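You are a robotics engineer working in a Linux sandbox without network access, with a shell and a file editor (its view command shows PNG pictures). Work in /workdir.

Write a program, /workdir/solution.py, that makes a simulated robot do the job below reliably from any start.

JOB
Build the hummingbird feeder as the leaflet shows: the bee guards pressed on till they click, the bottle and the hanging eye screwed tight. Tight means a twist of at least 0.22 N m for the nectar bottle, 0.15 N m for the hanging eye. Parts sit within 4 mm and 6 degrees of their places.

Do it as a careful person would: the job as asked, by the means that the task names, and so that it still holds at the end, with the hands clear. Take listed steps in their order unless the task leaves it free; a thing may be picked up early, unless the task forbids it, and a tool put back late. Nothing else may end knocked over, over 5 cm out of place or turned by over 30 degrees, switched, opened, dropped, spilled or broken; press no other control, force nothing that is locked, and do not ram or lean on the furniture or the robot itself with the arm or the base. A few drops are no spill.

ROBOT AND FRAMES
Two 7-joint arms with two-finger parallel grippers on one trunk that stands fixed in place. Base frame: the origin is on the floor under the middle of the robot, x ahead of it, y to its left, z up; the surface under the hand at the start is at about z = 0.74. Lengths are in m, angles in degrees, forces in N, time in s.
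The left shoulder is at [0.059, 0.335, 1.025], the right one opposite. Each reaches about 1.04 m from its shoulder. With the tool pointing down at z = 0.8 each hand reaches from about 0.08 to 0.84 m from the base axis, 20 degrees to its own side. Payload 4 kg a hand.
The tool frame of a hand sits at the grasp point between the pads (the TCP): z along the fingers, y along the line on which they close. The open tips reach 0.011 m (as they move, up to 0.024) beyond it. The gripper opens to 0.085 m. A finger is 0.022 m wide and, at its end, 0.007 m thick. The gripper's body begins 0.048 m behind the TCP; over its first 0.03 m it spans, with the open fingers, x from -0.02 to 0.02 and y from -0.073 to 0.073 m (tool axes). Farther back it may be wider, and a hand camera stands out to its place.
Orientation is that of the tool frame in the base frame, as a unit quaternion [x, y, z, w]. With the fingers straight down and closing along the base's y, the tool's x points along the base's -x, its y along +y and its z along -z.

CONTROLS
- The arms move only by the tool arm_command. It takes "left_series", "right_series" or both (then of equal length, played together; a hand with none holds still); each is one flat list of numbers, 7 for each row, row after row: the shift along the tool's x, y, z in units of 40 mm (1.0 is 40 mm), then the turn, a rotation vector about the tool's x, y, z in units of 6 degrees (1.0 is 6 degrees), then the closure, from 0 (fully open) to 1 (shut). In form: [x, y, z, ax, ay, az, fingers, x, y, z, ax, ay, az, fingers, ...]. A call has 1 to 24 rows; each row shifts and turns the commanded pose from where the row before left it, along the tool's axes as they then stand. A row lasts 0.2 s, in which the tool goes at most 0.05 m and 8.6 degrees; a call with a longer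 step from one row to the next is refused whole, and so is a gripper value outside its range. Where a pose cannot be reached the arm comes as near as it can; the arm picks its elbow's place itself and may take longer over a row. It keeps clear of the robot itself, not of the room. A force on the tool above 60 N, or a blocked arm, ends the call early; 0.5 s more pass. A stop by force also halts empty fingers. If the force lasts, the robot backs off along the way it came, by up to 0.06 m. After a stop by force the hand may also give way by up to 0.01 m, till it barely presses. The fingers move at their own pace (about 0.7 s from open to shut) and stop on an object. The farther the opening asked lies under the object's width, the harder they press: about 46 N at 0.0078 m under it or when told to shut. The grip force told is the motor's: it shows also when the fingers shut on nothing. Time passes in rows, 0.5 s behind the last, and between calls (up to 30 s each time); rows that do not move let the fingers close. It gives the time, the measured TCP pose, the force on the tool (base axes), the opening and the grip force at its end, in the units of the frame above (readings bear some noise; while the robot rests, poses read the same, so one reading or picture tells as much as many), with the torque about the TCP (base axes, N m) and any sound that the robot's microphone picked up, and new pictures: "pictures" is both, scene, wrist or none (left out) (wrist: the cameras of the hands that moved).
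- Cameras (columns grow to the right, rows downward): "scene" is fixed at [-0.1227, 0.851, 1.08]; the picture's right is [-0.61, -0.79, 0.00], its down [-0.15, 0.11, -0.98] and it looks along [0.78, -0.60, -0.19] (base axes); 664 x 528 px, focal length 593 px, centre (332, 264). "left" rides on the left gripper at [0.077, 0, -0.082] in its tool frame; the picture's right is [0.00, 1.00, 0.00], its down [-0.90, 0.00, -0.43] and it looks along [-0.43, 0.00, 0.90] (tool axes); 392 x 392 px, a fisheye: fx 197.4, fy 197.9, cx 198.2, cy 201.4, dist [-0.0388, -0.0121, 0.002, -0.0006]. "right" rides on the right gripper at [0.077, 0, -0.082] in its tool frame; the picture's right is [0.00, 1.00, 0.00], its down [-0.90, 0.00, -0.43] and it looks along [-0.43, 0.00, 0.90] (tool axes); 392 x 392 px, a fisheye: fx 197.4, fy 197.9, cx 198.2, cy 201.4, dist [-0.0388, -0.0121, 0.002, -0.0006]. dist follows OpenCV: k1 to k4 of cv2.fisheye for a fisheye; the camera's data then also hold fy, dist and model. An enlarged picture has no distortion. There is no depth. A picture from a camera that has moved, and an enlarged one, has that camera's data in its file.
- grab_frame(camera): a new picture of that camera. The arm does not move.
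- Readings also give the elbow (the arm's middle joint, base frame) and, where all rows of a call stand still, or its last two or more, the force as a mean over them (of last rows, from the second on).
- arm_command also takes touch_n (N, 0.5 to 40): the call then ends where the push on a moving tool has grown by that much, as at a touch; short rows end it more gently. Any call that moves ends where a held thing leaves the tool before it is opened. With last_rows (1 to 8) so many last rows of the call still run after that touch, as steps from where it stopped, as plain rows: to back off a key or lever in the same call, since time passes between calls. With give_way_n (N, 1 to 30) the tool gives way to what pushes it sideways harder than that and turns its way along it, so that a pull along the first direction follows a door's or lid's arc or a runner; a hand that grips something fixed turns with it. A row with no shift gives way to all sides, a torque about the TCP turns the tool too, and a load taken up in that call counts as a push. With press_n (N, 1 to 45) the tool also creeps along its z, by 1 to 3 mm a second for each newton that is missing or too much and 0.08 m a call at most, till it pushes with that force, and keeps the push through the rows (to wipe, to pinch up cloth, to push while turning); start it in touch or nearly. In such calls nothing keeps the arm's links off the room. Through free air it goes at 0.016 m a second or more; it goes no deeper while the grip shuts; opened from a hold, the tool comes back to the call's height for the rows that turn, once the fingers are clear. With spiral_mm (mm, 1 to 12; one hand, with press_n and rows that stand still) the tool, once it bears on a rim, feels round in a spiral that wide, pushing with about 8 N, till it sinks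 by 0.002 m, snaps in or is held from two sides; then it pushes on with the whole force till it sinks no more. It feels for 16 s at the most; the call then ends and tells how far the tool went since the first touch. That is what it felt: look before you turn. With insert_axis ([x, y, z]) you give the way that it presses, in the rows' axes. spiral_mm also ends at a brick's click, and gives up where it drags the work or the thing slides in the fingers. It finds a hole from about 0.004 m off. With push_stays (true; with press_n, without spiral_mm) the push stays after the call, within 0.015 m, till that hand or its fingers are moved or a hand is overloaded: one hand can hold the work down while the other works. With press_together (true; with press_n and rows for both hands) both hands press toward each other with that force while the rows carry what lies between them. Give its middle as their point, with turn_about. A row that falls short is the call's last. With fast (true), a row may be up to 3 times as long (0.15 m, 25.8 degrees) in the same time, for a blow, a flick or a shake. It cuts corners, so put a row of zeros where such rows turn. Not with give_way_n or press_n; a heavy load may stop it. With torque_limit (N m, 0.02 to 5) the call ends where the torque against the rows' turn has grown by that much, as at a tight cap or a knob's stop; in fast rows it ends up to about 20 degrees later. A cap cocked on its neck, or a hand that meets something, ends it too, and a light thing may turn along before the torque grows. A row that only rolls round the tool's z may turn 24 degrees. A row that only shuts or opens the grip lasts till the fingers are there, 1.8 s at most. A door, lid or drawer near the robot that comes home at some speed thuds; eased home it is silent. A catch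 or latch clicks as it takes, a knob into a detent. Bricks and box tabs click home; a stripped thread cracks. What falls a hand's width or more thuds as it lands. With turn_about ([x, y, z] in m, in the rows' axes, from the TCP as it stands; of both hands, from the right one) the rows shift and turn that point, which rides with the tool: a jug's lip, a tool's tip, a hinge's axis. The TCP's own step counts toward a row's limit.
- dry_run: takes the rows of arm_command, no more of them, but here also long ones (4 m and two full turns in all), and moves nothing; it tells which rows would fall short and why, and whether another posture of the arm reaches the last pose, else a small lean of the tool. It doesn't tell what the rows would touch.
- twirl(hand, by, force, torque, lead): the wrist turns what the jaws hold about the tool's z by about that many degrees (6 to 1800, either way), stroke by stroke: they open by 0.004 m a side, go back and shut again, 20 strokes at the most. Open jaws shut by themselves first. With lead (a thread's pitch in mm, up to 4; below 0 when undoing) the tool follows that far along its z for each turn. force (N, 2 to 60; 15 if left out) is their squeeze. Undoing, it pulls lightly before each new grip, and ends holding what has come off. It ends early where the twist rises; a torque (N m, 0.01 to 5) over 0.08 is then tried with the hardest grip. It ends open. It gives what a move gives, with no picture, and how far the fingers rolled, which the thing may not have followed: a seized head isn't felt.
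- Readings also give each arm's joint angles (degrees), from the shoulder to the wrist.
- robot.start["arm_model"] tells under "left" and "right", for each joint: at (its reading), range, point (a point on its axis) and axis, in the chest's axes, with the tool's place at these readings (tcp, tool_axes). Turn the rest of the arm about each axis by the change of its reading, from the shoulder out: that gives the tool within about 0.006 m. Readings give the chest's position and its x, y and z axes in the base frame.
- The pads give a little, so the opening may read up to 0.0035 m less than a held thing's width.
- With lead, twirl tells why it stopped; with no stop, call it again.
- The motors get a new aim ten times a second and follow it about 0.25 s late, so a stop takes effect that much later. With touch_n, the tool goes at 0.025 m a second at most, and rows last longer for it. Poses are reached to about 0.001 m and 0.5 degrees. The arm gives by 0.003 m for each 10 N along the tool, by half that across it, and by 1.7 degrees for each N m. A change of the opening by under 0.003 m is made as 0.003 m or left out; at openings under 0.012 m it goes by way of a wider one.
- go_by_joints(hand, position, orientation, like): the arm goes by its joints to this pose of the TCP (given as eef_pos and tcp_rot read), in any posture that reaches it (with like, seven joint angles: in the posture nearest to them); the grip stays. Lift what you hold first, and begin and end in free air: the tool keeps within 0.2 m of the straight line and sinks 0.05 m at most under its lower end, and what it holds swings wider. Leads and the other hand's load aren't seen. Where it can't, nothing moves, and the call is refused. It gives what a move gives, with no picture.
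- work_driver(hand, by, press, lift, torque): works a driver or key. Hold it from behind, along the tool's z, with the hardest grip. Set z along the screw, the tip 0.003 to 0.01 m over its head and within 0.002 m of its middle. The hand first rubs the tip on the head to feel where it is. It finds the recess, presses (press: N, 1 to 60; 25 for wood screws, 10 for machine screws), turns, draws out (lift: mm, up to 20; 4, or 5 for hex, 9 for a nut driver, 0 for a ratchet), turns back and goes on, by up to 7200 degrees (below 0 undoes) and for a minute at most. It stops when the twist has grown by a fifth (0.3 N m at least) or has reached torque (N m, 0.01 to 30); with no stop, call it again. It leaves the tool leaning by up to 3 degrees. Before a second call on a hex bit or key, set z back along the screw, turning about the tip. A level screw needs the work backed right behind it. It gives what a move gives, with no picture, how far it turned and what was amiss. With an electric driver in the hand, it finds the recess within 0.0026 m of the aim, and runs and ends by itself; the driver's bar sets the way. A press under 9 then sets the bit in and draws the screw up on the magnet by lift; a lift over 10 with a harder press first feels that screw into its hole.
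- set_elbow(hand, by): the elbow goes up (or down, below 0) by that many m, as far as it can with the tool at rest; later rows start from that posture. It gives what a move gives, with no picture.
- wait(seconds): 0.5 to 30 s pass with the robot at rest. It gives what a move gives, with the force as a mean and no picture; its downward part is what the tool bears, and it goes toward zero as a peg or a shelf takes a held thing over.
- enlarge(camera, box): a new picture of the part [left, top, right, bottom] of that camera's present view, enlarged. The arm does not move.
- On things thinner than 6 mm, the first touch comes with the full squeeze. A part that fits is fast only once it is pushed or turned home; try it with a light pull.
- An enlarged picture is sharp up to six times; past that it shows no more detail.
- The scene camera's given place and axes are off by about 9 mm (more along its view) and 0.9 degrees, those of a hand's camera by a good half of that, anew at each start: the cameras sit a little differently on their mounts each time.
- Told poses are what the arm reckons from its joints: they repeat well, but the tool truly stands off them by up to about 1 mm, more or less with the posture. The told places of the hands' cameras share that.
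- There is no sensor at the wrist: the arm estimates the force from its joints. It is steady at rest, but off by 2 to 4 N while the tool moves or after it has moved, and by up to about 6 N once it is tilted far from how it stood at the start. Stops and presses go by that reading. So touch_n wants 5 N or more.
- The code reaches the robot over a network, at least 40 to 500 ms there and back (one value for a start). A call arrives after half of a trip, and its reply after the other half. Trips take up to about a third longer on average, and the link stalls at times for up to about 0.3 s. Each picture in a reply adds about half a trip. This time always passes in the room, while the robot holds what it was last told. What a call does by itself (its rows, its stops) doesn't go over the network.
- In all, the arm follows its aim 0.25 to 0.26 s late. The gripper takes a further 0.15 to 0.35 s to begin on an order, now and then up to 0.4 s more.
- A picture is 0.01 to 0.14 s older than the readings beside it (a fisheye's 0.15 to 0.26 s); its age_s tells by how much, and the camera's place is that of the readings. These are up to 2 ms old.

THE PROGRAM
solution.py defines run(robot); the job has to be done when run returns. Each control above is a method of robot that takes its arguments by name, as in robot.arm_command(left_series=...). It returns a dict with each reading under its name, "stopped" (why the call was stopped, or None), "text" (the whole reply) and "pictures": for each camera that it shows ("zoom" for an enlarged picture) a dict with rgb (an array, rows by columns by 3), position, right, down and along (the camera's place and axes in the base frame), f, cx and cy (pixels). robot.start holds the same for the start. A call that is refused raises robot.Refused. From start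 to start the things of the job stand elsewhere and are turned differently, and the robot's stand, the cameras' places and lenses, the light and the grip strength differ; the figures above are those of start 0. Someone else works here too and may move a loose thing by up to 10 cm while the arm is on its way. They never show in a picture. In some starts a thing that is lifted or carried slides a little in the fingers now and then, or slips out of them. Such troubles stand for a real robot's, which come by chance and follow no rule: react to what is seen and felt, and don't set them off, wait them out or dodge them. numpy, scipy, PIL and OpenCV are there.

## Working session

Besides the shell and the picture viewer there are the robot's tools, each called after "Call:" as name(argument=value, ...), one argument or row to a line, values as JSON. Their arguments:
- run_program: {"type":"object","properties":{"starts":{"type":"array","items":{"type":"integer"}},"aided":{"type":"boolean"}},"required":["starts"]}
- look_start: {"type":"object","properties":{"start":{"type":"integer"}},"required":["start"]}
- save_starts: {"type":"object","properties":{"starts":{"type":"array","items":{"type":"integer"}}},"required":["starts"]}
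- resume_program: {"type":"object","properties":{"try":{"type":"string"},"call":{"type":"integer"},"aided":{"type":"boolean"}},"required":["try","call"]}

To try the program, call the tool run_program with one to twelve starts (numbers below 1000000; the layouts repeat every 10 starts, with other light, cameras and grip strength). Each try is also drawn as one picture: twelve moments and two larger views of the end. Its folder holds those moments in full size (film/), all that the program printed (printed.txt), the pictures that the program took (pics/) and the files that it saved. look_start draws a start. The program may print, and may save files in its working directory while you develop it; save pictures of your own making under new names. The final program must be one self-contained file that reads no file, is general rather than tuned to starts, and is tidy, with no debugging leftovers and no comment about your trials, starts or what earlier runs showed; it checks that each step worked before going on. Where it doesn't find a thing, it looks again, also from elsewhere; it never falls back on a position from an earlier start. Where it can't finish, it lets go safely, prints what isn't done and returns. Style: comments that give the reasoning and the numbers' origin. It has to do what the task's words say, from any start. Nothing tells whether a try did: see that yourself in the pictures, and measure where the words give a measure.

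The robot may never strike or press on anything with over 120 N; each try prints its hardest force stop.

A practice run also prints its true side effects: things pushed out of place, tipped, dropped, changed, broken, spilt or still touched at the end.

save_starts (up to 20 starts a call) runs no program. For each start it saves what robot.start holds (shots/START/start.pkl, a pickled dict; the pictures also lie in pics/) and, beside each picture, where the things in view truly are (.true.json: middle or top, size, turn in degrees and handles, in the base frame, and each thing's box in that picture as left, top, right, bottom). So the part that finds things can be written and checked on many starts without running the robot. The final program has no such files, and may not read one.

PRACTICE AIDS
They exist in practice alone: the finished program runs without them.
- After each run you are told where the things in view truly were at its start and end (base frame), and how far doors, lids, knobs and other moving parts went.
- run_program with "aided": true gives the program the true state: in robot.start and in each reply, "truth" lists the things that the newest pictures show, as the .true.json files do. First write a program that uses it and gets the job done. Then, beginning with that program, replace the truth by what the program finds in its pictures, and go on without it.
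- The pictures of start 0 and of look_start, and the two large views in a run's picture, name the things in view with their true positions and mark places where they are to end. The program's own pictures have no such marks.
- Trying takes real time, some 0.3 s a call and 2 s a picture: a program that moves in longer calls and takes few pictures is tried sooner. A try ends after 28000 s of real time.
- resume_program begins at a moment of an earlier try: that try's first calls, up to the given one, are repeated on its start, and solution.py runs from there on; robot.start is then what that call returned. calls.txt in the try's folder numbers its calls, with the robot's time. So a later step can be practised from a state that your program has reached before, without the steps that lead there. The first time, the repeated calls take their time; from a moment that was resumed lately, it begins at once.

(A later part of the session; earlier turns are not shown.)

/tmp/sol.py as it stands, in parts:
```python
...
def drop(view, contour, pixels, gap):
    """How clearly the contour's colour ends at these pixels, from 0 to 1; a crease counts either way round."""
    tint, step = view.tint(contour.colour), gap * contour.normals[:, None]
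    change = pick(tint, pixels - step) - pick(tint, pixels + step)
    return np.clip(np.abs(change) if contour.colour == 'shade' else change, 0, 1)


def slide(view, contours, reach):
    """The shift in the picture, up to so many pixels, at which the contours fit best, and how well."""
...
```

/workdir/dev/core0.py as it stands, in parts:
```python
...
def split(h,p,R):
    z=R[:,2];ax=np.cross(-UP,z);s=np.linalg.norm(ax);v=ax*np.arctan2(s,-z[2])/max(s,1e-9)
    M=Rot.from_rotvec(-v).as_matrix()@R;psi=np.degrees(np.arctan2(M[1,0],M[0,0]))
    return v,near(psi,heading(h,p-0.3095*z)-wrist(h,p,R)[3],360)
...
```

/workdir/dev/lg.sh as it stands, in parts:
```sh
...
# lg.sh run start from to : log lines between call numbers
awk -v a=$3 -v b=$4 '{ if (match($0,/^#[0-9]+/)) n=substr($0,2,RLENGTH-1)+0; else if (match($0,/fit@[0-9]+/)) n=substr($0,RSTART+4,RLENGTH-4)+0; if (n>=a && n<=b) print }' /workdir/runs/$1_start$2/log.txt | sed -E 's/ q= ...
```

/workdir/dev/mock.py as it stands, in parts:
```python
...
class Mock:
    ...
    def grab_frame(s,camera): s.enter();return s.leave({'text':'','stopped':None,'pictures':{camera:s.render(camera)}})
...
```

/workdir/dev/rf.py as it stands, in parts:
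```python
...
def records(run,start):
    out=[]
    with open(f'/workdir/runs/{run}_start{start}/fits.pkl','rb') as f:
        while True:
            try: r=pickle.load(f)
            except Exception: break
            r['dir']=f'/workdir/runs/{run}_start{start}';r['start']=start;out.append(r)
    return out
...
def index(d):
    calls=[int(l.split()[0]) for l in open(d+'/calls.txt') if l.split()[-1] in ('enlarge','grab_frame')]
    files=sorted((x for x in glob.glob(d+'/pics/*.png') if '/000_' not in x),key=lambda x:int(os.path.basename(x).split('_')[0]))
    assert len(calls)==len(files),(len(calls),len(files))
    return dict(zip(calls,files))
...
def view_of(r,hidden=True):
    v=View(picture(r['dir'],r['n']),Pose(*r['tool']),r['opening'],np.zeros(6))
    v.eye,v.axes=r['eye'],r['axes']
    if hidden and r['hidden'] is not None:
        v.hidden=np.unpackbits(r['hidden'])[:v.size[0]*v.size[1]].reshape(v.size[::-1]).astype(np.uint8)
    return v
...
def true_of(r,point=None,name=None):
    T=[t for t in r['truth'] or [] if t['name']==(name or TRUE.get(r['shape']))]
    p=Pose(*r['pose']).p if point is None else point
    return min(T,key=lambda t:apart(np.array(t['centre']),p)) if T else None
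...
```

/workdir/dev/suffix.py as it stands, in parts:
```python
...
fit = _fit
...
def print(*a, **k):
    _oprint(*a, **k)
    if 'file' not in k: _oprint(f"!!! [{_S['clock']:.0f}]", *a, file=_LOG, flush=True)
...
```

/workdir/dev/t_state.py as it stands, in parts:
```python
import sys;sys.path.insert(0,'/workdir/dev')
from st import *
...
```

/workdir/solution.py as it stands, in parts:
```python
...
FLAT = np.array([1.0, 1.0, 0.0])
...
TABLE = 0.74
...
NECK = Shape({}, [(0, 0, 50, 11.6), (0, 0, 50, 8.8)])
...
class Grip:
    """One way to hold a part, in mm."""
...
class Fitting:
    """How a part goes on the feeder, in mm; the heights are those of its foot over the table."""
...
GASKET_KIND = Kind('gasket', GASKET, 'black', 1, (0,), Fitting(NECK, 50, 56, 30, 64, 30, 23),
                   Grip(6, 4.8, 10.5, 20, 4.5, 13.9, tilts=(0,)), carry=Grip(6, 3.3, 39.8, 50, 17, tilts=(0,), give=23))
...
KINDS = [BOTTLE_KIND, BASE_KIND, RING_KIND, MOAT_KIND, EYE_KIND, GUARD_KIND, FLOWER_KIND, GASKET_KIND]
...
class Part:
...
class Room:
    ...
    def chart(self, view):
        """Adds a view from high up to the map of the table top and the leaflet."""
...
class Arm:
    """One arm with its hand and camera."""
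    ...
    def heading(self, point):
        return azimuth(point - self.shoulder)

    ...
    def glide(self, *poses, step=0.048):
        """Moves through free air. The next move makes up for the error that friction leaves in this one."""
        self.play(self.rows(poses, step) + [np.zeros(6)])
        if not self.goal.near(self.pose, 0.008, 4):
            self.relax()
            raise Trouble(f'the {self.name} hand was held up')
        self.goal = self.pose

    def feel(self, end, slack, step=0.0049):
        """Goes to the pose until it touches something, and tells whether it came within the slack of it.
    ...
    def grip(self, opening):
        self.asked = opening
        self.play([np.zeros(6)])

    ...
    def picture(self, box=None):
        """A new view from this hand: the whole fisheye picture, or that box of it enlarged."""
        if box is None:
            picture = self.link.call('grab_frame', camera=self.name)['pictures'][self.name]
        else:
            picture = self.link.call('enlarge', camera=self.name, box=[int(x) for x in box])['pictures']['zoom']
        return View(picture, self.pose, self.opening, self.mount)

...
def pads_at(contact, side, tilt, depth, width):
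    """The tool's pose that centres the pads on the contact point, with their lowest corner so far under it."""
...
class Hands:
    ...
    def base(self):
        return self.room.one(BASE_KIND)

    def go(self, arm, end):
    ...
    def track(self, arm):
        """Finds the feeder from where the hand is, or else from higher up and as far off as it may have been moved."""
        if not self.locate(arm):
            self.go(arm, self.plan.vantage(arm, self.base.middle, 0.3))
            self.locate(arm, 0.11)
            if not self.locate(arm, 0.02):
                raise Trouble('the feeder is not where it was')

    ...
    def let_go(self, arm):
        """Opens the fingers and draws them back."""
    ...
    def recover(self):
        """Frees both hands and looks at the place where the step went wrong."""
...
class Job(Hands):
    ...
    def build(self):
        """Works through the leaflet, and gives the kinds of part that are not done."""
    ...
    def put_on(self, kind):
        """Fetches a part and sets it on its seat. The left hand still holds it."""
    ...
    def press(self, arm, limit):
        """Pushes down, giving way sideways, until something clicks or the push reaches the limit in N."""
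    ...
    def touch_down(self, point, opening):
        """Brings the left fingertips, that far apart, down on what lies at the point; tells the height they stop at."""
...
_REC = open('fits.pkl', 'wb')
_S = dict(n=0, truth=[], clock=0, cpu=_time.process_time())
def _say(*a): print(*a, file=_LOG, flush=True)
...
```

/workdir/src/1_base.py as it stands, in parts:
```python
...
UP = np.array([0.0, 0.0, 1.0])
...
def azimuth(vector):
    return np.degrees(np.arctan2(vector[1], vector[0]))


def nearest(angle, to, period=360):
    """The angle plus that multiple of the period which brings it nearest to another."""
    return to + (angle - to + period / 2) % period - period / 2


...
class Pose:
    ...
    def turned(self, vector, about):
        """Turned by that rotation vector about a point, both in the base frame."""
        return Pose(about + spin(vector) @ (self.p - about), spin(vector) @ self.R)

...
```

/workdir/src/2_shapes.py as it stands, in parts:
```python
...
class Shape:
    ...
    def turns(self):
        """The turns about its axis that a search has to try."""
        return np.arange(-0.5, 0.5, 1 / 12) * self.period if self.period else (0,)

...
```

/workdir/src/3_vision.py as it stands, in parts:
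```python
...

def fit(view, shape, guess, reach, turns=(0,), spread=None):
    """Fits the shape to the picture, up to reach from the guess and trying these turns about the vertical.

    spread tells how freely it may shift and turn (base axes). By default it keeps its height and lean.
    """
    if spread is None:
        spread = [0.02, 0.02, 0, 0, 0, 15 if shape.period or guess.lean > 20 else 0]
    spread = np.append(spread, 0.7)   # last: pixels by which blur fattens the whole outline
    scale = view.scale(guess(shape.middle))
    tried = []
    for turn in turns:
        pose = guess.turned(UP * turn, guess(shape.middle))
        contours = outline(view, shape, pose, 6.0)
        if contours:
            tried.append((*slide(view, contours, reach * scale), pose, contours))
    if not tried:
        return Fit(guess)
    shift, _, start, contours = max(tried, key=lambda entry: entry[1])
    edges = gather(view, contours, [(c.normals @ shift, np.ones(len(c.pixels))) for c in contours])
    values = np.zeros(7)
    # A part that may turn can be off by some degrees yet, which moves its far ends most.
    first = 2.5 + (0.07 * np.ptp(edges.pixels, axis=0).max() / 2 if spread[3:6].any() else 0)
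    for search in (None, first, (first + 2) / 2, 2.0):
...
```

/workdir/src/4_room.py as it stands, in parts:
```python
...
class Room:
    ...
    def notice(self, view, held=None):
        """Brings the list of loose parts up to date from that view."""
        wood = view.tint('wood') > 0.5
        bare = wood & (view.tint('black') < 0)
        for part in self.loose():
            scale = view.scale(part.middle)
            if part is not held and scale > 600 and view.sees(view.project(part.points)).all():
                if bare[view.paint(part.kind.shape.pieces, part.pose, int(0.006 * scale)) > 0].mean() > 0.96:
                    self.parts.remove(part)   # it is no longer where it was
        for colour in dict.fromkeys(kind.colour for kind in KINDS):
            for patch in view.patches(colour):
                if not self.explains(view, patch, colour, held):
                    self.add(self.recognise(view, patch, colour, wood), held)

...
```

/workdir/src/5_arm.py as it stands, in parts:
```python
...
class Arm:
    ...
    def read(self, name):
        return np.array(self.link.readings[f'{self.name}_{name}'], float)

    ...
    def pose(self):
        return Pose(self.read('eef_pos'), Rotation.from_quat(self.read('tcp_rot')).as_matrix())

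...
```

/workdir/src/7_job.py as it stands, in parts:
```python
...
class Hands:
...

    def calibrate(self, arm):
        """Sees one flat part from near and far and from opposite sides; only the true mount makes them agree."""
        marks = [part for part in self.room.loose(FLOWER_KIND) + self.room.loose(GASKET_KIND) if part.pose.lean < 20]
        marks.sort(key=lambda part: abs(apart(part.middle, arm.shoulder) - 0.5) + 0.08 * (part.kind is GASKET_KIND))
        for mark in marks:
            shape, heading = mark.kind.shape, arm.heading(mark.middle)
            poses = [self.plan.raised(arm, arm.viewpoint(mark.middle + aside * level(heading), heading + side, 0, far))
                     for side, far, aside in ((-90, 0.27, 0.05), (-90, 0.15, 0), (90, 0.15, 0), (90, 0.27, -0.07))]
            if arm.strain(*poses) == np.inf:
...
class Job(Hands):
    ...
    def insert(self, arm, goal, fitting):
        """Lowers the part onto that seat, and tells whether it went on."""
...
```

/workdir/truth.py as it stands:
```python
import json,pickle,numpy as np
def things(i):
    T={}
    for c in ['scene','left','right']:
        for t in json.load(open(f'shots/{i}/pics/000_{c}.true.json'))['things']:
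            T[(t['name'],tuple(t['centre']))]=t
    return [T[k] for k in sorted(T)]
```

View /tmp/m1.png

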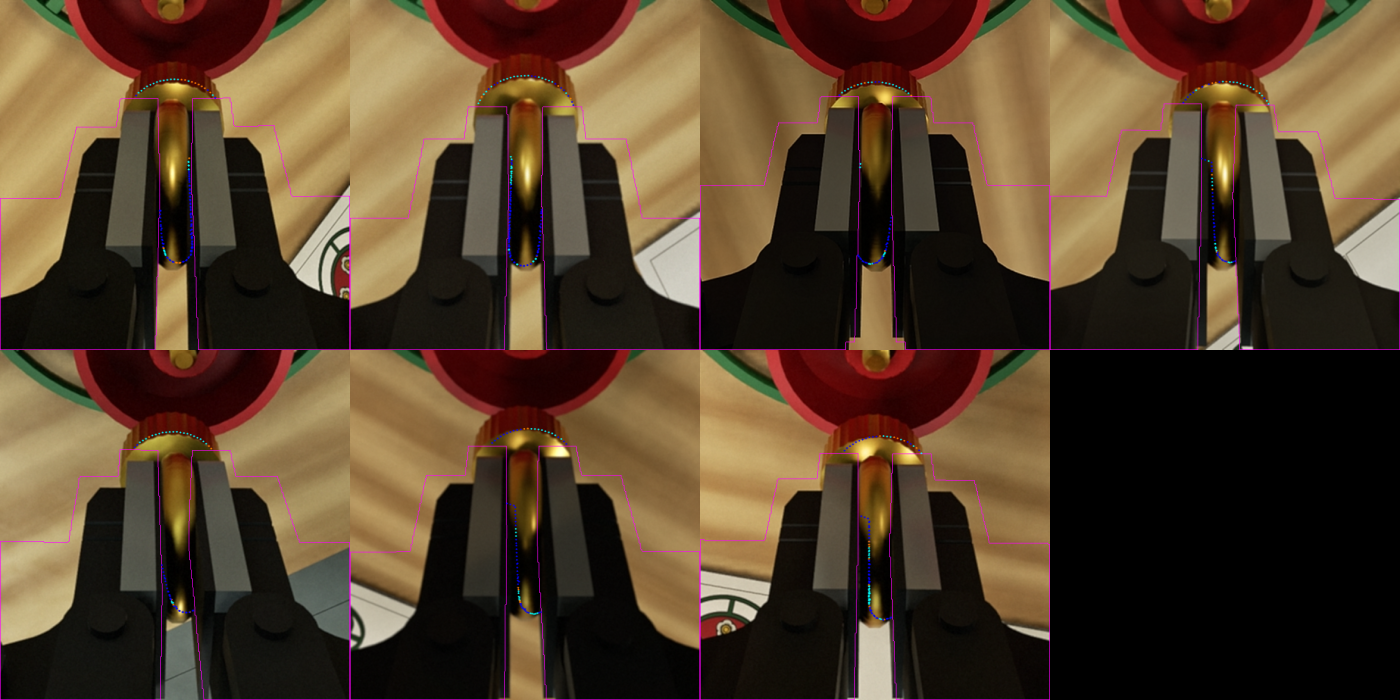

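```bash
cd /workdir; export OMP_NUM_THREADS=1 OPENBLAS_NUM_THREADS=1; cat > dev/t_yaw.py <<'E'
import sys; sys.path.insert(0,'/workdir/dev')
from rf import *
import rf, collections, inspect
src=''.join(open(f).read() for f in sorted(glob.glob('/workdir/src/3_*.py')))
fsrc=src[src.index('def fit('):src.index('def calibrate')]
V={}
def variant(name,old,new):
    g=dict(vars(rf)); assert old in fsrc; exec(fsrc.replace(old,new),g); V[name]=g['fit']
V['cur']=fit
old="tried.append((*slide(view, contours, reach * scale), pose, contours))"
if old in fsrc:
  for nm,w,k in (('sum',1,1),('only',0,1),('only.7',0,.7)):
    variant(nm,old,f"""shift, score = slide(view, contours, reach * scale)
            gap = max(1.5, {k}*np.radians(np.ptp(turns[:2])) / 4 * np.ptp(np.vstack([c.pixels for c in contours]), axis=0).max())
            score = {w}*score + np.concatenate([drop(view, c, c.pixels[:, None] + shift, gap) for c in contours]).mean()
            tried.append((shift, score, pose, contours))""")
rng=np.random.default_rng(0); res=collections.defaultdict(lambda: collections.defaultdict(list))
for s in map(int,sys.argv[2:]):
    R=[r for r in records(sys.argv[1],s) if r['truth'] and 'recognise' not in r['chain'] and (r['args'] or r['shape']=='POSTS') and r['support']>0.4]
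    by=collections.defaultdict(list)
    for r in R:
        last=r['chain'].split('>')[-1]
        if r['shape'] in ('RING','BASE','POSTS','FLOWER') and r['args'] and len(r['args'][0])>1 or r['shape'] in('EYE','BOTTLE') and Pose(*r['pose']).lean>20: by[r['shape'],last].append(r)
    for key,rs in by.items():
        for r in [rs[i] for i in rng.permutation(len(rs))[:4]]:
            t=true_of(r); sh=globals()[r['shape']]
            if not t: continue
            v=view_of(r); g=Pose(*r['guess']); lying=g.lean>20
            if lying and (t['tilt']<20 or r['support']<0.6): continue
            g=g.turned(UP*rng.uniform(-30,30),g(sh.middle))
            for nm,f in V.items():
                t0=time.time(); F=f(v,sh,g,r['reach'],*r['args'],**r['kw'])
                e=abs(nearest(azimuth(F.pose.axis)-azimuth(Pose(*r['pose']).axis),0)) if lying else abs(nearest(F.pose.yaw-t['yaw']+18,0,72))
                res[key][nm].append((e,time.time()-t0))
for key,d in sorted(res.items()):
    print(key,len(d['cur']),' | '.join(f"{nm}: bad {sum(e>4 for e,_ in L)} t={np.mean([t for _,t in L]):.2f}" for nm,L in d.items()))
E
(python3 dev/t_yaw.py 013 58 59 61 62 64 > /tmp/y1.txt 2>&1 &  python3 dev/t_yaw.py 013 65 67 68 69 63 > /tmp/y2.txt 2>&1; wait); cat /tmp/y1.txt; echo; cat /tmp/y2.txt
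```

```text
('BASE', 'locate') 5 cur: bad 0 t=0.09 | sum: bad 0 t=0.09 | only: bad 0 t=0.09 | only.7: bad 0 t=0.09
('BOTTLE', 'identify') 2 cur: bad 0 t=0.11 | sum: bad 0 t=0.13 | only: bad 0 t=0.13 | only.7: bad 0 t=0.11
('EYE', 'identify') 2 cur: bad 0 t=0.35 | sum: bad 0 t=0.35 | only: bad 0 t=0.35 | only.7: bad 0 t=0.35
('FLOWER', 'calibrate') 20 cur: bad 3 t=0.06 | sum: bad 1 t=0.06 | only: bad 1 t=0.06 | only.7: bad 2 t=0.06
('FLOWER', 'check') 20 cur: bad 0 t=0.09 | sum: bad 0 t=0.09 | only: bad 0 t=0.09 | only.7: bad 0 t=0.09
('FLOWER', 'identify') 20 cur: bad 0 t=0.11 | sum: bad 0 t=0.11 | only: bad 0 t=0.11 | only.7: bad 0 t=0.11
('POSTS', 'fit_ring') 5 cur: bad 0 t=0.05 | sum: bad 0 t=0.05 | only: bad 0 t=0.05 | only.7: bad 0 t=0.05
('RING', 'identify') 5 cur: bad 0 t=0.17 | sum: bad 0 t=0.18 | only: bad 0 t=0.17 | only.7: bad 0 t=0.17
('RING', 'locate') 20 cur: bad 2 t=0.15 | sum: bad 0 t=0.15 | only: bad 0 t=0.15 | only.7: bad 0 t=0.15

('BASE', 'locate') 8 cur: bad 0 t=0.09 | sum: bad 0 t=0.10 | only: bad 0 t=0.10 | only.7: bad 0 t=0.10
('BOTTLE', 'identify') 4 cur: bad 0 t=0.19 | sum: bad 0 t=0.19 | only: bad 0 t=0.18 | only.7: bad 0 t=0.18
('EYE', 'identify') 2 cur: bad 0 t=0.37 | sum: bad 0 t=0.36 | only: bad 0 t=0.37 | only.7: bad 0 t=0.36
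('FLOWER', 'calibrate') 20 cur: bad 1 t=0.06 | sum: bad 1 t=0.06 | only: bad 1 t=0.06 | only.7: bad 2 t=0.06
('FLOWER', 'check') 16 cur: bad 0 t=0.10 | sum: bad 0 t=0.10 | only: bad 0 t=0.10 | only.7: bad 0 t=0.10
('FLOWER', 'identify') 20 cur: bad 0 t=0.12 | sum: bad 0 t=0.12 | only: bad 0 t=0.12 | only.7: bad 0 t=0.12
('POSTS', 'fit_ring') 6 cur: bad 0 t=0.06 | sum: bad 0 t=0.06 | only: bad 0 t=0.06 | only.7: bad 0 t=0.07
('RING', 'identify') 8 cur: bad 0 t=0.16 | sum: bad 0 t=0.16 | only: bad 0 t=0.16 | only.7: bad 0 t=0.15
('RING', 'locate') 20 cur: bad 0 t=0.14 | sum: bad 0 t=0.15 | only: bad 0 t=0.15 | only.7: bad 0 t=0.15
```

```bash
cd /workdir; ls -t dev | tr '\n' ' '; cat dev/build.sh dev/st.py dev/ed.py; grep -l "resume\|STATE" dev/*.py; ls runs/013_start63/*.pkl | head -4
```

```text
t_yaw.py mock.py t_state.py t_neck.py t_bot.py t_bias.py st.py tight.py stats.py t_ring.py rf.py lg.sh build.sh suffix.py t_plan.py t_post2.py t_post.py mk.sh ed.py t_det.py mounts3.pkl t_cal2.py t_det2.py vt.py t_sh.py mounts2.pkl t_sh2.py t_fl.py shapefit.py t_cal.py data.py exp7.py explib.py exp6.py explib3.py core0.py lg2.py lg.py exp5.py explib2.py exp4.py exp3.py exp2.py exp1.py probe2.py probe1.py #!/bin/bash
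cd /workdir; cat src/[1-7]_*.py > solution.py; [ "$1" != final ] && cat dev/suffix.py $2 >> solution.py; python3 -m py_compile solution.py && wc -l solution.py
"""Loads a saved state of a real run into a Job on the mock robot."""
import sys;sys.path.insert(0,'/workdir/dev')
from mock import *
import pickle,glob
def load_state(run,start,n):
    f=glob.glob(f'/workdir/runs/{run}_start{start}/state_{n:04d}_*.pkl')[0];S=pickle.load(open(f,'rb'))
    j=Job(Mock(start%10));R=j.room;K={k.name:k for k in KINDS};P=lambda x:None if x is None else Pose(*x)
    R.parts=[Part(K[n],P(p),sh,P(se),w,d) for n,p,sh,se,w,d in S['parts']]
    sh=R.wood.shape;R.wood=np.unpackbits(S['wood'])[:sh[0]*sh[1]].reshape(sh)>0;R.paper=np.unpackbits(S['paper'])[:sh[0]*sh[1]].reshape(sh)>0
    class V:
        smooth=np.zeros((4,4,3))
        def project(s,p): return np.zeros(p.shape[:-1]+(2,))
        def sees(s,p): return np.zeros(p.shape[:-1],bool)
        def tint(s,c): return np.zeros((4,4))
    R.chart(V())
    for a in (j.left,j.right): a.goal=P(S['arms'][a.name][2])
    return j
def top_view(j,out='/tmp/m1.png',tools=()):
    R=j.room;h=R.relief(0,R.parts);im=np.dstack([R.top*90,np.clip((h-TABLE)*2500,0,255),(h>TABLE+0.001)*120]).astype(np.uint8)
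    for t in tools: im[R.cells(t)]=255
    from PIL import Image
    Image.fromarray(cv2.resize(im[::-1,::-1],None,fx=2,fy=2,interpolation=cv2.INTER_NEAREST)).save(out)
def sub(f,a,b,n=1):
    import glob
    f=glob.glob(f'/workdir/src/{f}_*.py')[0] if isinstance(f,int) else f
    s=open(f).read();assert s.count(a)>=1,(f,a);assert n==0 or s.count(a)==1,('many',a);open(f,'w').write(s.replace(a,b))
runs/013_start63/fits.pkl
runs/013_start63/state_0049_fit_ring.pkl
runs/013_start63/state_0103_fit_gasket.pkl
runs/013_start63/state_0168_fit_gasket.pkl
```

```bash
cd /workdir; cat dev/mock.py | sed -n 1,254p | cut -c1-220 | head -130
```

```text
"""Kinematic stand-in for the robot, to shake out bugs offline."""
import sys,glob,time,os,traceback
sys.path[:0]=['/workdir']
import truth
SRC=''.join(open(f).read() for f in sorted(glob.glob('/workdir/src/[1-7]_*.py')))
open(f'/tmp/sol_{os.getpid()}.py','w').write(SRC)
exec(compile(SRC,f'/tmp/sol_{os.getpid()}.py','exec'))
from scipy.spatial import ConvexHull
from PIL import Image
cv2.setNumThreads(1)
COL={'red':(190,35,32),'yellow':(225,165,30),'green':(50,110,70),'white':(215,205,186),'black':(22,22,22),'clear':(165,122,105)}
KN={'feeder flower':FLOWER_KIND,**{k.name:k for k in KINDS}}
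EQ={}
def eqs(shape):
    if id(shape) not in EQ:
        sol=shape.pieces
        if shape is RING: sol=hoop([(66.5,0),(72.7,0),(72.7,14),(66.5,14)],40)+sol[1:]
        EQ[id(shape)]=[(np.unique(ConvexHull(s).equations.round(5),axis=0),s.min(0),s.max(0)) for s in sol]
    return EQ[id(shape)]
def depth(t,P):
    Q=t.pose.inverse()(P);out=np.full(len(P),-1.)
    m=np.linalg.norm(Q-t.kind.shape.middle,axis=1)<t.kind.shape.radius+1e-3
    if not m.any(): return out
    for E,lo,hi in eqs(t.kind.shape):
        k=m&np.all((Q>lo)&(Q<hi),axis=1)
        if k.any(): out[k]=np.maximum(out[k],-(Q[k]@E[:,:3].T+E[:,3]).max(1))
    return out
class T:
    def __init__(s,kind,pose): s.kind,s.pose,s.seat,s.wound,s.click,s.excess=kind,pose,None,0,False,0
    @property
    def middle(s): return s.pose(s.kind.shape.middle)
class H: pass
class Mock:
    class Refused(Exception): pass
    def __init__(s,n,trouble=0):
        s.rng=np.random.default_rng(n);s.n=n;s.things=[];s.clock=0;s.cpu=0;s.npic=0;s.ncall=0;s.trouble=trouble;s.rowtime=0
        for t in truth.things(n%10):
            if t['name'] not in KN: continue
            k=KN[t['name']];c=np.array(t['centre'])
            if any(o.kind is k and apart(o.middle,c)<0.004 for o in s.things): continue
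            lean=k.leans[0];yaw=t['yaw']+(180 if k is BOTTLE_KIND else -90 if k is EYE_KIND else -18)
            s.things.append(T(k,k.shape.resting(c,TABLE,lean,yaw)))
        s.base=[t for t in s.things if t.kind is BASE_KIND][0];s.base.seat=Pose(np.zeros(3))
        s.h={}
        for name,y in(('left',0.186),('right',-0.188)):
            h=s.h[name]=H();h.name=name;h.cmd=h.pose=Pose(np.array([0.51,y,1.02]),aim(180));h.w=0.0852;h.f=0;h.held=None;h.F=np.zeros(3);h.T=np.zeros(3)
            h.err=np.r_[s.rng.normal(0,0.004,3),s.rng.normal(0,0.4,3)]
            h.model=Arm.__new__(Arm);h.model.side=1 if name=='left' else -1;h.model.shoulder=np.array([0.059,0.335*h.model.side,1.025]);h.j7=145.
        s.sounds=[];s.warned=set();s.start=s.reply();s.start['pictures']={n:s.render(n) for n in s.h};s.t0=time.process_time()
    def say(s,*a): print(f'   [{s.clock:.0f}] MOCK',*a)
    def enter(s): d=time.process_time()-s.t0;s.cpu+=d;s.clock+=d+0.25;s.ncall+=1
    def leave(s,r): s.t0=time.process_time();return r
    def reply(s,stopped=None,text=''):
        r={'clock':s.clock,'stopped':stopped,'text':text+(stopped or '')+''.join('\nheard: '+x for x in s.sounds),'pictures':{}};s.sounds=[]
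        for n,h in s.h.items():
            r.update({n+'_eef_pos':h.pose.p.round(4).tolist(),n+'_tcp_rot':Rotation.from_matrix(h.pose.R).as_quat().round(3).tolist(),n+'_opening':h.w,n+'_finger_force':h.f,
              n+'_wrist_force':(h.F+s.rng.normal(0,1,3)).tolist(),n+'_torque':(h.T+s.rng.normal(0,0.1,3)).tolist(),n+'_joint angles':[0]*6+[h.j7]})
        return r
    def render(s,name,bx=None):
        h=s.h[name];A=(h.pose.R@np.array([[0,1,0],[-0.9026,0,-0.4305],[-0.4305,0,0.9026]]).T).T
        pic=dict(position=h.pose([0.077,0,-0.082]),right=A[0],down=A[1],along=A[2],f=197.4,fy=197.9,cx=198.2,cy=201.4,dist=np.array([-0.0388,-0.0121,0.002,-0.0006]),model='fisheye',rgb=np.zeros((392,392,3),np.uint8))
        if bx is not None:
            if min(bx)<0 or max(bx)>392: raise s.Refused(f'box {bx}')
            l,t,r,b=bx;P=(np.array([[l,(t+b)/2],[r,(t+b)/2],[(l+r)/2,t],[(l+r)/2,b]],float)-[198.2,201.4])/[197.4,197.9]
            U=cv2.fisheye.undistortPoints(P[None],np.eye(3),pic['dist'])[0];f=392/max(U[1,0]-U[0,0],U[3,1]-U[2,1])
            pic.update(f=f,cx=196-f*(U[0,0]+U[1,0])/2,cy=196-f*(U[2,1]+U[3,1])/2);[pic.pop(k) for k in('fy','dist','model')]
        v=View(pic,h.pose,h.w,h.err);im=np.full((392,392,3),(105,108,115),np.uint8)
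        def fill(P,c):
            if ((P-v.eye)@v.axes[2]).min()<0.004 and v.lens is None: return
            cv2.fillConvexPoly(im,cv2.convexHull(np.clip(v.project(P)*16,-1e5,1e5).astype(np.int32)),[int(x) for x in c],cv2.LINE_8,4)
        for x in np.arange(0.45,1.2,0.075):
            for y in np.arange(-0.6,0.9,0.075): fill(np.array([[x+a,y+b,TABLE] for a in(0,0.076) for b in(0,0.076)]),(170,138,85))
        for y in np.arange(0.1,0.4,0.05):
            for k in range(4): fill(np.array([[0.94+0.03*(k+a),y+b,TABLE+0.065*(k+a)] for a in(0,1.02) for b in(0,0.051)]),(225,218,200))
        items=[]
        for t in s.things:
            if np.linalg.norm(v.project(t.middle)-196)>300+t.kind.shape.radius*v.scale(t.middle): continue
            for c,sol in t.kind.shape.solids.items():
                for k,q in enumerate(sol):
                    if c=='clear' and k==0 or c=='shade': continue
                    P=t.pose(q);z=P[:,2].max()
                    if t.kind is RING_KIND and t.seat is None and z>0.77 and k==0:
                        items+=[(z,t.pose(w),COL[c]) for w in hoop([(66.5,0),(72.7,0),(72.7,14),(66.5,14)],40)];continue
                    if t.kind is GASKET_KIND and t.seat is not None: z=0.7705
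                    items.append((z,P,COL[c]))
            if t.kind is BOTTLE_KIND and t.pose.lean<20: items.append((t.pose.p[2]+0.1151,t.pose(CAP.corners),COL['red']))
            if t.pose.lean<20:
                cr=t.kind.shape.creases
                for k,(x,y,z,r) in enumerate(cr):
                    f=[1.25,0.7,1.2][sum(1 for o in cr[:k] if o[:2]==(x,y))%3] if t.kind is not FLOWER_KIND else 0.6
                    items.append((t.pose.p[2]+z*MM+1e-3+1e-5*(k+1),t.pose(lathe([(r,z)],(x,y),32)),np.clip(np.array(list(COL[t.kind.colour]))*f,0,255)))
        for o in s.h.values():
            for r in hand_boxes(o.w)[:6]+([] if o is h else hand_boxes(o.w)[6:]+WRIST_BOXES): P=o.pose(box(*r));items.append((P[:,2].max(),P,(45,45,45)))
        for z,P,c in sorted(items,key=lambda e:e[0]): fill(P,c)
        pic['rgb']=np.clip(cv2.GaussianBlur(im,(0,0),0.7)+s.rng.normal(0,2,im.shape),0,255).astype(np.uint8);s.last=pic['rgb'];s.npic+=1;s.clock+=0.12
        return pic
    def grab_frame(s,camera): s.enter();return s.leave({'text':'','stopped':None,'pictures':{camera:s.render(camera)}})
    def enlarge(s,camera,box): s.enter();return s.leave({'text':'','stopped':None,'pictures':{'zoom':s.render(camera,box)}})
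    def parse(s,k):
        name='left' if 'left_series' in k else 'right';rows=np.array(k[name+'_series']).reshape(-1,7)
        if not 1<=len(rows)<=24: raise s.Refused('row count')
        return s.h[name],rows
    def ok(s,h,pose,j7):
        w,j5,j6,j=h.model.posture(pose);j=nearest(j*h.model.side,j7)
        return np.linalg.norm(w-h.model.shoulder)<0.733 and abs(j6)<117 and abs(j)<175,j
    def dry_run(s,**k):
        s.enter();h,rows=s.parse(k);p=h.cmd;j=h.j7;text=''
        for r in rows:
            p=p@Pose(r[:3]*0.04,spin(r[3:6]*6));good,j=s.ok(h,p,j)
            if not good: text='would fall short'
        return s.leave({'text':text,'stopped':None,'pictures':{}})
    def go_by_joints(s,hand,position,orientation,like):
        s.enter();h=s.h[hand];p=Pose(np.array(position),Rotation.from_quat(orientation).as_matrix());good,h.j7=s.ok(h,p,like[6])
        if not good: raise s.Refused('no posture')
        h.cmd=p;s.put(h,p);s.clock+=4;return s.leave(s.reply())
    def put(s,h,p):
        h.pose=p;t=h.held
        if t and t.seat is None: t.pose=p@h.rel
    def setbase(s,p):
        s.base.pose=p
        for t in s.things:
            if t.seat is not None: t.pose=p@t.seat
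    def spigot(s,t,pose):
        """(seat, sideways error, height of foot in mm) of the nearest seat."""
        places=[POST_CIRCLE*level(72*k) for k in range(5)] if t.kind.count==5 else [np.zeros(3)]
        q=s.base.pose.inverse()@pose;pl=min(places,key=lambda x:apart(x,q.p))
        return Pose(pl,spin(UP*q.yaw)),apart(pl,q.p)/MM,q.p[2]/MM
    TOL={'perch ring':2.5,'gasket':2.5,'flower':1.2,'bee guard':1.0,'nectar bottle':2.0,'ant moat':1.2,'hanging eye':1.2}
    def floor(s,t):
        f=t.kind.fitting
```

```bash
cd /workdir; cat > dev/mkres.py <<'E'
"""mkres.py run start n body.py : solution.py that restores the saved state and runs body(job)."""
import sys,glob,base64,zlib,subprocess
run,start,n,body=sys.argv[1:5]
f=glob.glob(f'/workdir/runs/{run}_start{start}/state_{int(n):04d}_*.pkl')[0]
blob=base64.b64encode(zlib.compress(open(f,'rb').read())).decode()
open('/tmp/extra.py','w').write(f'''
import base64 as _b64, zlib as _zl
def _resume(robot):
    S = _pickle.loads(_zl.decompress(_b64.b64decode({blob!r})))
    class Proxy:
        def __getattr__(s, k): return getattr(robot, k)
    px = Proxy(); px.start = dict(robot.wait(seconds=0.5))
    px.start['pictures'] = {{n: robot.grab_frame(camera=n)['pictures'][n] for n in ('left', 'right')}}
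    j = Job(px); R = j.room; K = {{k.name: k for k in KINDS}}; P = lambda x: None if x is None else Pose(*x)
    R.parts = [Part(K[n], P(p), sh, P(se), w, d) for n, p, sh, se, w, d in S['parts']]
    sh = R.wood.shape
    R.wood, R.paper = (np.unpackbits(S[k])[:sh[0] * sh[1]].reshape(sh) > 0 for k in ('wood', 'paper'))
    class V:
        smooth = np.zeros((4, 4, 3))
        def project(s, p): return np.zeros(p.shape[:-1] + (2,))
        def sees(s, p): return np.zeros(p.shape[:-1], bool)
        def tint(s, c): return np.zeros((4, 4))
    R.chart(V())
    for a in (j.left, j.right): a.mount, a.asked, a.goal = S['arms'][a.name][0], S['arms'][a.name][1], P(S['arms'][a.name][2])
    _S['n'] = 3
    return j
{open(body).read()}
def run(robot):
    try:
        body(_resume(robot))
    except Exception:
        _say(_tb.format_exc()); raise
    finally:
        _REC.flush()
''')
subprocess.run(['/workdir/dev/build.sh','x','/tmp/extra.py'])
E
cat > dev/b_gas.py <<'E'
def body(job):
    from dataclasses import replace
    K=GASKET_KIND; arm=job.left
    def tru(): 
        t=[t for t in _S['truth'] if t['name']=='gasket']; b=[t for t in _S['truth'] if t['name']=='feeder base']
        return (np.round((np.array(t[0]['centre'])-np.array(b[0]['centre'])*FLAT)*1e3).tolist(), t[0]['tilt']) if t and b else None
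    K.fitting=Fitting(NECK, 50, 54, 30, 64, 30, 48)
    for k,(tight,tilt,off) in enumerate([(36,0,0),(34,0,0),(36,28,0),(34,28,0),(36,0,1.5),(34,28,1.5),(32,0,0),(36,28,1.5)]):
        K.upright=Grip(6,4.8,39.8,50,tight,tilts=(tilt,),give=10)
        Arm.holds=lambda s,g: True
        job.NUDGES=[(off*0.7,off*0.7)]
        try:
            g=job.put_on(K)
        except Trouble as e:
            print('trial',k,'trouble',e); job.recover(); continue
        w,gf=arm.opening,float(arm.read('finger_force'))
        job.let_go(arm); job.track(arm); a=tru()
        if job.touch_down(g.pose(UP*0.006),0.033)>0.003: job.press(arm,15)
        arm.glide(arm.goal+UP*0.05); job.track(arm)
        print('trial',k,tight,tilt,off,'w',w,'gf',gf,'released',a,'pushed',tru())
        # lift it off again
        tool=pads_at(job.base.pose(UP*0.036),arm.heading(g.middle),0,0.0048,0.04)
        arm.asked=0.05; job.go(arm,tool+UP*0.03); arm.grip(0.05); arm.feel(tool,0.003); arm.grip(0.0375)
        arm.glide(arm.goal+UP*0.03,step=0.006)
        spot=np.array([0.56,0.36,0]); g.seat=None
        end=Pose(spot+UP*(tool.p[2]-0.029),tool.R)
        arm.glide(end+UP*0.06,end); arm.grip(0.05); arm.glide(arm.goal+UP*0.06)
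        g.pose=Pose(spot+UP*TABLE); arm.picture(); print('   off',tru())
E
python3 dev/mkres.py 013 63 103 dev/b_gas.py; grep -n "^103 \|^104 " runs/013_start63/calls.txt
```

```text
2066 solution.py
103:103 167.3 s enlarge
104:104 168.0 s enlarge
```

Call:
resume_program(
  try="013_start63",
  call=103,
  aided=true,
)

```text
start 63: the program crashed; ended at 350 s after 116 calls; force stops 0; side effects: none; picture: runs/014_start63/film.png
truly, at the start (base frame, m): feeder base middle [0.748, 0.214, 0.767], turned 87.0 degrees; perch ring middle [0.608, 0.479, 0.747], turned 81.0 degrees; gasket middle [0.595, 0.206, 0.743], turned 160.0 degrees; feeder flower middle [0.562, 0.268, 0.747], turned -116.0 degrees; feeder flower middle [0.739, -0.105, 0.747], turned 84.0 degrees; feeder flower middle [0.635, 0.1, 0.747], turned 102.0 degrees; feeder flower middle [0.518, -0.289, 0.747], turned -133.0 degrees; feeder flower middle [0.795, -0.204, 0.747], turned -172.0 degrees; ant moat middle [0.562, 0.09, 0.75], turned -48.0 degrees; bee guard middle [0.476, 0.326, 0.747], turned -58.0 degrees; bee guard middle [0.529, -0.105, 0.747], turned 63.0 degrees; bee guard middle [0.729, -0.156, 0.747], turned 90.0 degrees; bee guard middle [0.604, -0.186, 0.747], turned 173.0 degrees; bee guard middle [0.6, -0.254, 0.747], turned 95.0 degrees; nectar bottle middle [0.769, 0.032, 0.769], turned 71.0 degrees; hanging eye middle [0.672, -0.126, 0.748], turned 82.0 degrees
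truly, at the end (base frame, m): feeder base middle [0.748, 0.216, 0.767], turned 87.0 degrees; perch ring middle [0.747, 0.215, 0.755], turned -57.0 degrees; gasket middle [0.75, 0.216, 0.787], turned -97.0 degrees; feeder flower middle [0.562, 0.268, 0.747], turned -116.0 degrees; feeder flower middle [0.739, -0.105, 0.747], turned 84.0 degrees; feeder flower middle [0.635, 0.1, 0.747], turned 102.0 degrees; feeder flower middle [0.518, -0.289, 0.747], turned -133.0 degrees; feeder flower middle [0.795, -0.204, 0.747], turned -172.0 degrees; ant moat middle [0.562, 0.09, 0.75], turned -48.0 degrees; bee guard middle [0.476, 0.326, 0.747], turned -58.0 degrees; bee guard middle [0.529, -0.105, 0.747], turned 63.0 degrees; bee guard middle [0.729, -0.156, 0.747], turned 90.0 degrees; bee guard middle [0.604, -0.186, 0.747], turned 173.0 degrees; bee guard middle [0.6, -0.254, 0.747], turned 95.0 degrees; nectar bottle middle [0.536, 0.006, 0.812], turned -60.0 degrees; hanging eye middle [0.672, -0.126, 0.748], turned 82.0 degrees
trial 0 trouble it has slid in the fingers
trial 1 trouble it has slid in the fingers
trial 2 36 28 0 w 0.0364 gf 0.4 released ([1.0, 0.0, 784.0], 12) pushed ([0.0, 0.0, 773.0], 0)
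Traceback (most recent call last):
  File "solution.py", line 2062, in run
    body(_resume(robot))
    ~~~~^^^^^^^^^^^^^^^^
  File "solution.py", line 2054, in body
    arm.glide(arm.goal+UP*0.03,step=0.006)
    ~~~~~~~~~^^^^^^^^^^^^^^^^^^^^^^^^^^^^^
  File "solution.py", line 947, in glide
    self.play(self.rows(poses, step) + [np.zeros(6)])
    ~~~~~~~~~^^^^^^^^^^^^^^^^^^^^^^^^^^^^^^^^^^^^^^^^
  File "solution.py", line 942, in play
    raise Trouble(reply['stopped'] or f'the {self.name} hand fell short')
<run_path>.Trouble: stopped in row 6 (left hand): the held thing left the tool; the commanded pose is now the measured one
```

```bash
cd /workdir; export OMP_NUM_THREADS=1 OPENBLAS_NUM_THREADS=1; grep -E "close>grip|line_up GASKET|insert>feel|let_go>grip|!!!" runs/014_start63/log.txt | sed -E 's/ q=[-0-9,]+//; s/ T=[-0-9.,]+//; s/body>//; s/put_on>fetch>//' | cut -c1-170; ls runs/014_start63/pics | tail -3; tail -3 runs/014_start63/calls.txt; head -3 runs/014_start63/calls.txt; ls runs/014_start63/pics | head -8
```

```text
#13 [190] close>grip r n=1 p=597.4,-28.9,768.8 yaw=120 tilt=32.3 F=2.6,-0.3,2.4 w=21.1 gf=19  
#18 [198] let_go>grip r n=1 p=626.1,0.3,768.4 yaw=120 tilt=32.2 F=1.3,-0.6,0.5 w=49.9 gf=0  
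#32 [224] close>grip l n=1 p=626.5,9.5,769.3 yaw=-120 tilt=32.0 F=-0.9,-0.4,5.9 w=21.6 gf=17  
#37 [234] let_go>grip l n=1 p=621.8,394.7,769.3 yaw=0 tilt=32.0 F=0.2,0.1,3.3 w=49.9 gf=0  
#44 [245] close>grip l n=1 p=626.7,395.4,763.4 yaw=-75 tilt=0.1 F=0.3,-1.0,3.3 w=36.4 gf=0  
   fit@48 line_up GASKET s=0.11 n=300 c=774.3,224.0,805.9 lean=0 yaw=-77.9 moved=-0.4,-4.8,0.0 TRUE d=145.3,-166.0,62.9 z=0.743 tilt=0 dyaw=26
!!! [249] trial 0 trouble it has slid in the fingers
#54 [262] let_go>grip l n=1 p=625.8,394.3,769.1 yaw=-0 tilt=0.2 F=0.3,0.3,1.8 w=49.9 gf=0  
#67 [280] close>grip l n=1 p=628.8,390.2,764.3 yaw=75 tilt=-0.1 F=0.9,-0.1,3.0 w=34.3 gf=0  
   fit@72 line_up GASKET s=0.10 n=287 c=775.8,224.4,805.6 lean=0 yaw=132.5 moved=0.6,-4.9,0.0 TRUE d=149.8,-167.6,62.6 z=0.743 tilt=0 dyaw=32
!!! [289] trial 1 trouble it has slid in the fingers
#78 [301] let_go>grip l n=1 p=625.1,395.4,769.4 yaw=-0 tilt=-0.2 F=0.1,0.1,0.6 w=50.4 gf=0  
#91 [318] close>grip l n=1 p=623.4,394.1,767.5 yaw=-15 tilt=28.1 F=1.2,0.3,1.2 w=36.4 gf=1  
   fit@95 line_up GASKET s=0.46 n=332 c=720.5,223.4,807.8 lean=0 yaw=-2.3 moved=0.5,-1.1,0.0 TRUE d=0.5,-0.6,1.8 z=0.806 tilt=0 dyaw=-28
#100 [327] insert>feel l n=3 p=744.3,217.1,810.6 yaw=-18 tilt=28.2 F=0.5,-1.7,3.3 w=36.4 gf=0  
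#102 [330] let_go>grip l n=1 p=743.7,217.5,810.0 yaw=-18 tilt=28.2 F=1.1,-1.6,3.6 w=48.4 gf=0  
!!! [340] trial 2 36 28 0 w 0.0364 gf 0.4 released ([1.0, 0.0, 784.0], 12) pushed ([0.0, 0.0, 773.0], 0)
241_zoom.png
248_zoom.json
248_zoom.png
217 345.9 s arm_command
218 347.9 s arm_command
219 349.9 s arm_command
1 7.0 s go_by_joints
2 17.0 s go_by_joints
3 17.3 s enlarge
125_zoom.json
125_zoom.png
128_left.json
128_left.png
129_right.json
129_right.png
135_right.json
135_right.png
```

```bash
cd /workdir; ls; ls dev src; wc -l src/*; cat dev/build.sh; cat dev/ed.py
```

```text
__pycache__
bak
dev
mont.py
pics
runs
shots
solution.py
src
start0
truth.py
dev:
b_gas.py
build.sh
core0.py
data.py
ed.py
exp1.py
exp2.py
exp3.py
exp4.py
exp5.py
exp6.py
exp7.py
explib.py
explib2.py
explib3.py
lg.py
lg.sh
lg2.py
mk.sh
mkres.py
mock.py
mounts2.pkl
mounts3.pkl
probe1.py
probe2.py
rf.py
shapefit.py
st.py
stats.py
suffix.py
t_bias.py
t_bot.py
t_cal.py
t_cal2.py
t_det.py
t_det2.py
t_fl.py
t_neck.py
t_plan.py
t_post.py
t_post2.py
t_ring.py
t_sh.py
t_sh2.py
t_state.py
t_yaw.py
tight.py
vt.py

src:
1_base.py
2_shapes.py
3_vision.py
4_room.py
5_arm.py
6_plan.py
7_job.py
  114 src/1_base.py
  134 src/2_shapes.py
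  298 src/3_vision.py
  258 src/4_room.py
  210 src/5_arm.py
  260 src/6_plan.py
  642 src/7_job.py
 1916 total
#!/bin/bash
cd /workdir; cat src/[1-7]_*.py > solution.py; [ "$1" != final ] && cat dev/suffix.py $2 >> solution.py; python3 -m py_compile solution.py && wc -l solution.py
def sub(f,a,b,n=1):
    import glob
    f=glob.glob(f'/workdir/src/{f}_*.py')[0] if isinstance(f,int) else f
    s=open(f).read();assert s.count(a)>=1,(f,a);assert n==0 or s.count(a)==1,('many',a);open(f,'w').write(s.replace(a,b))
```

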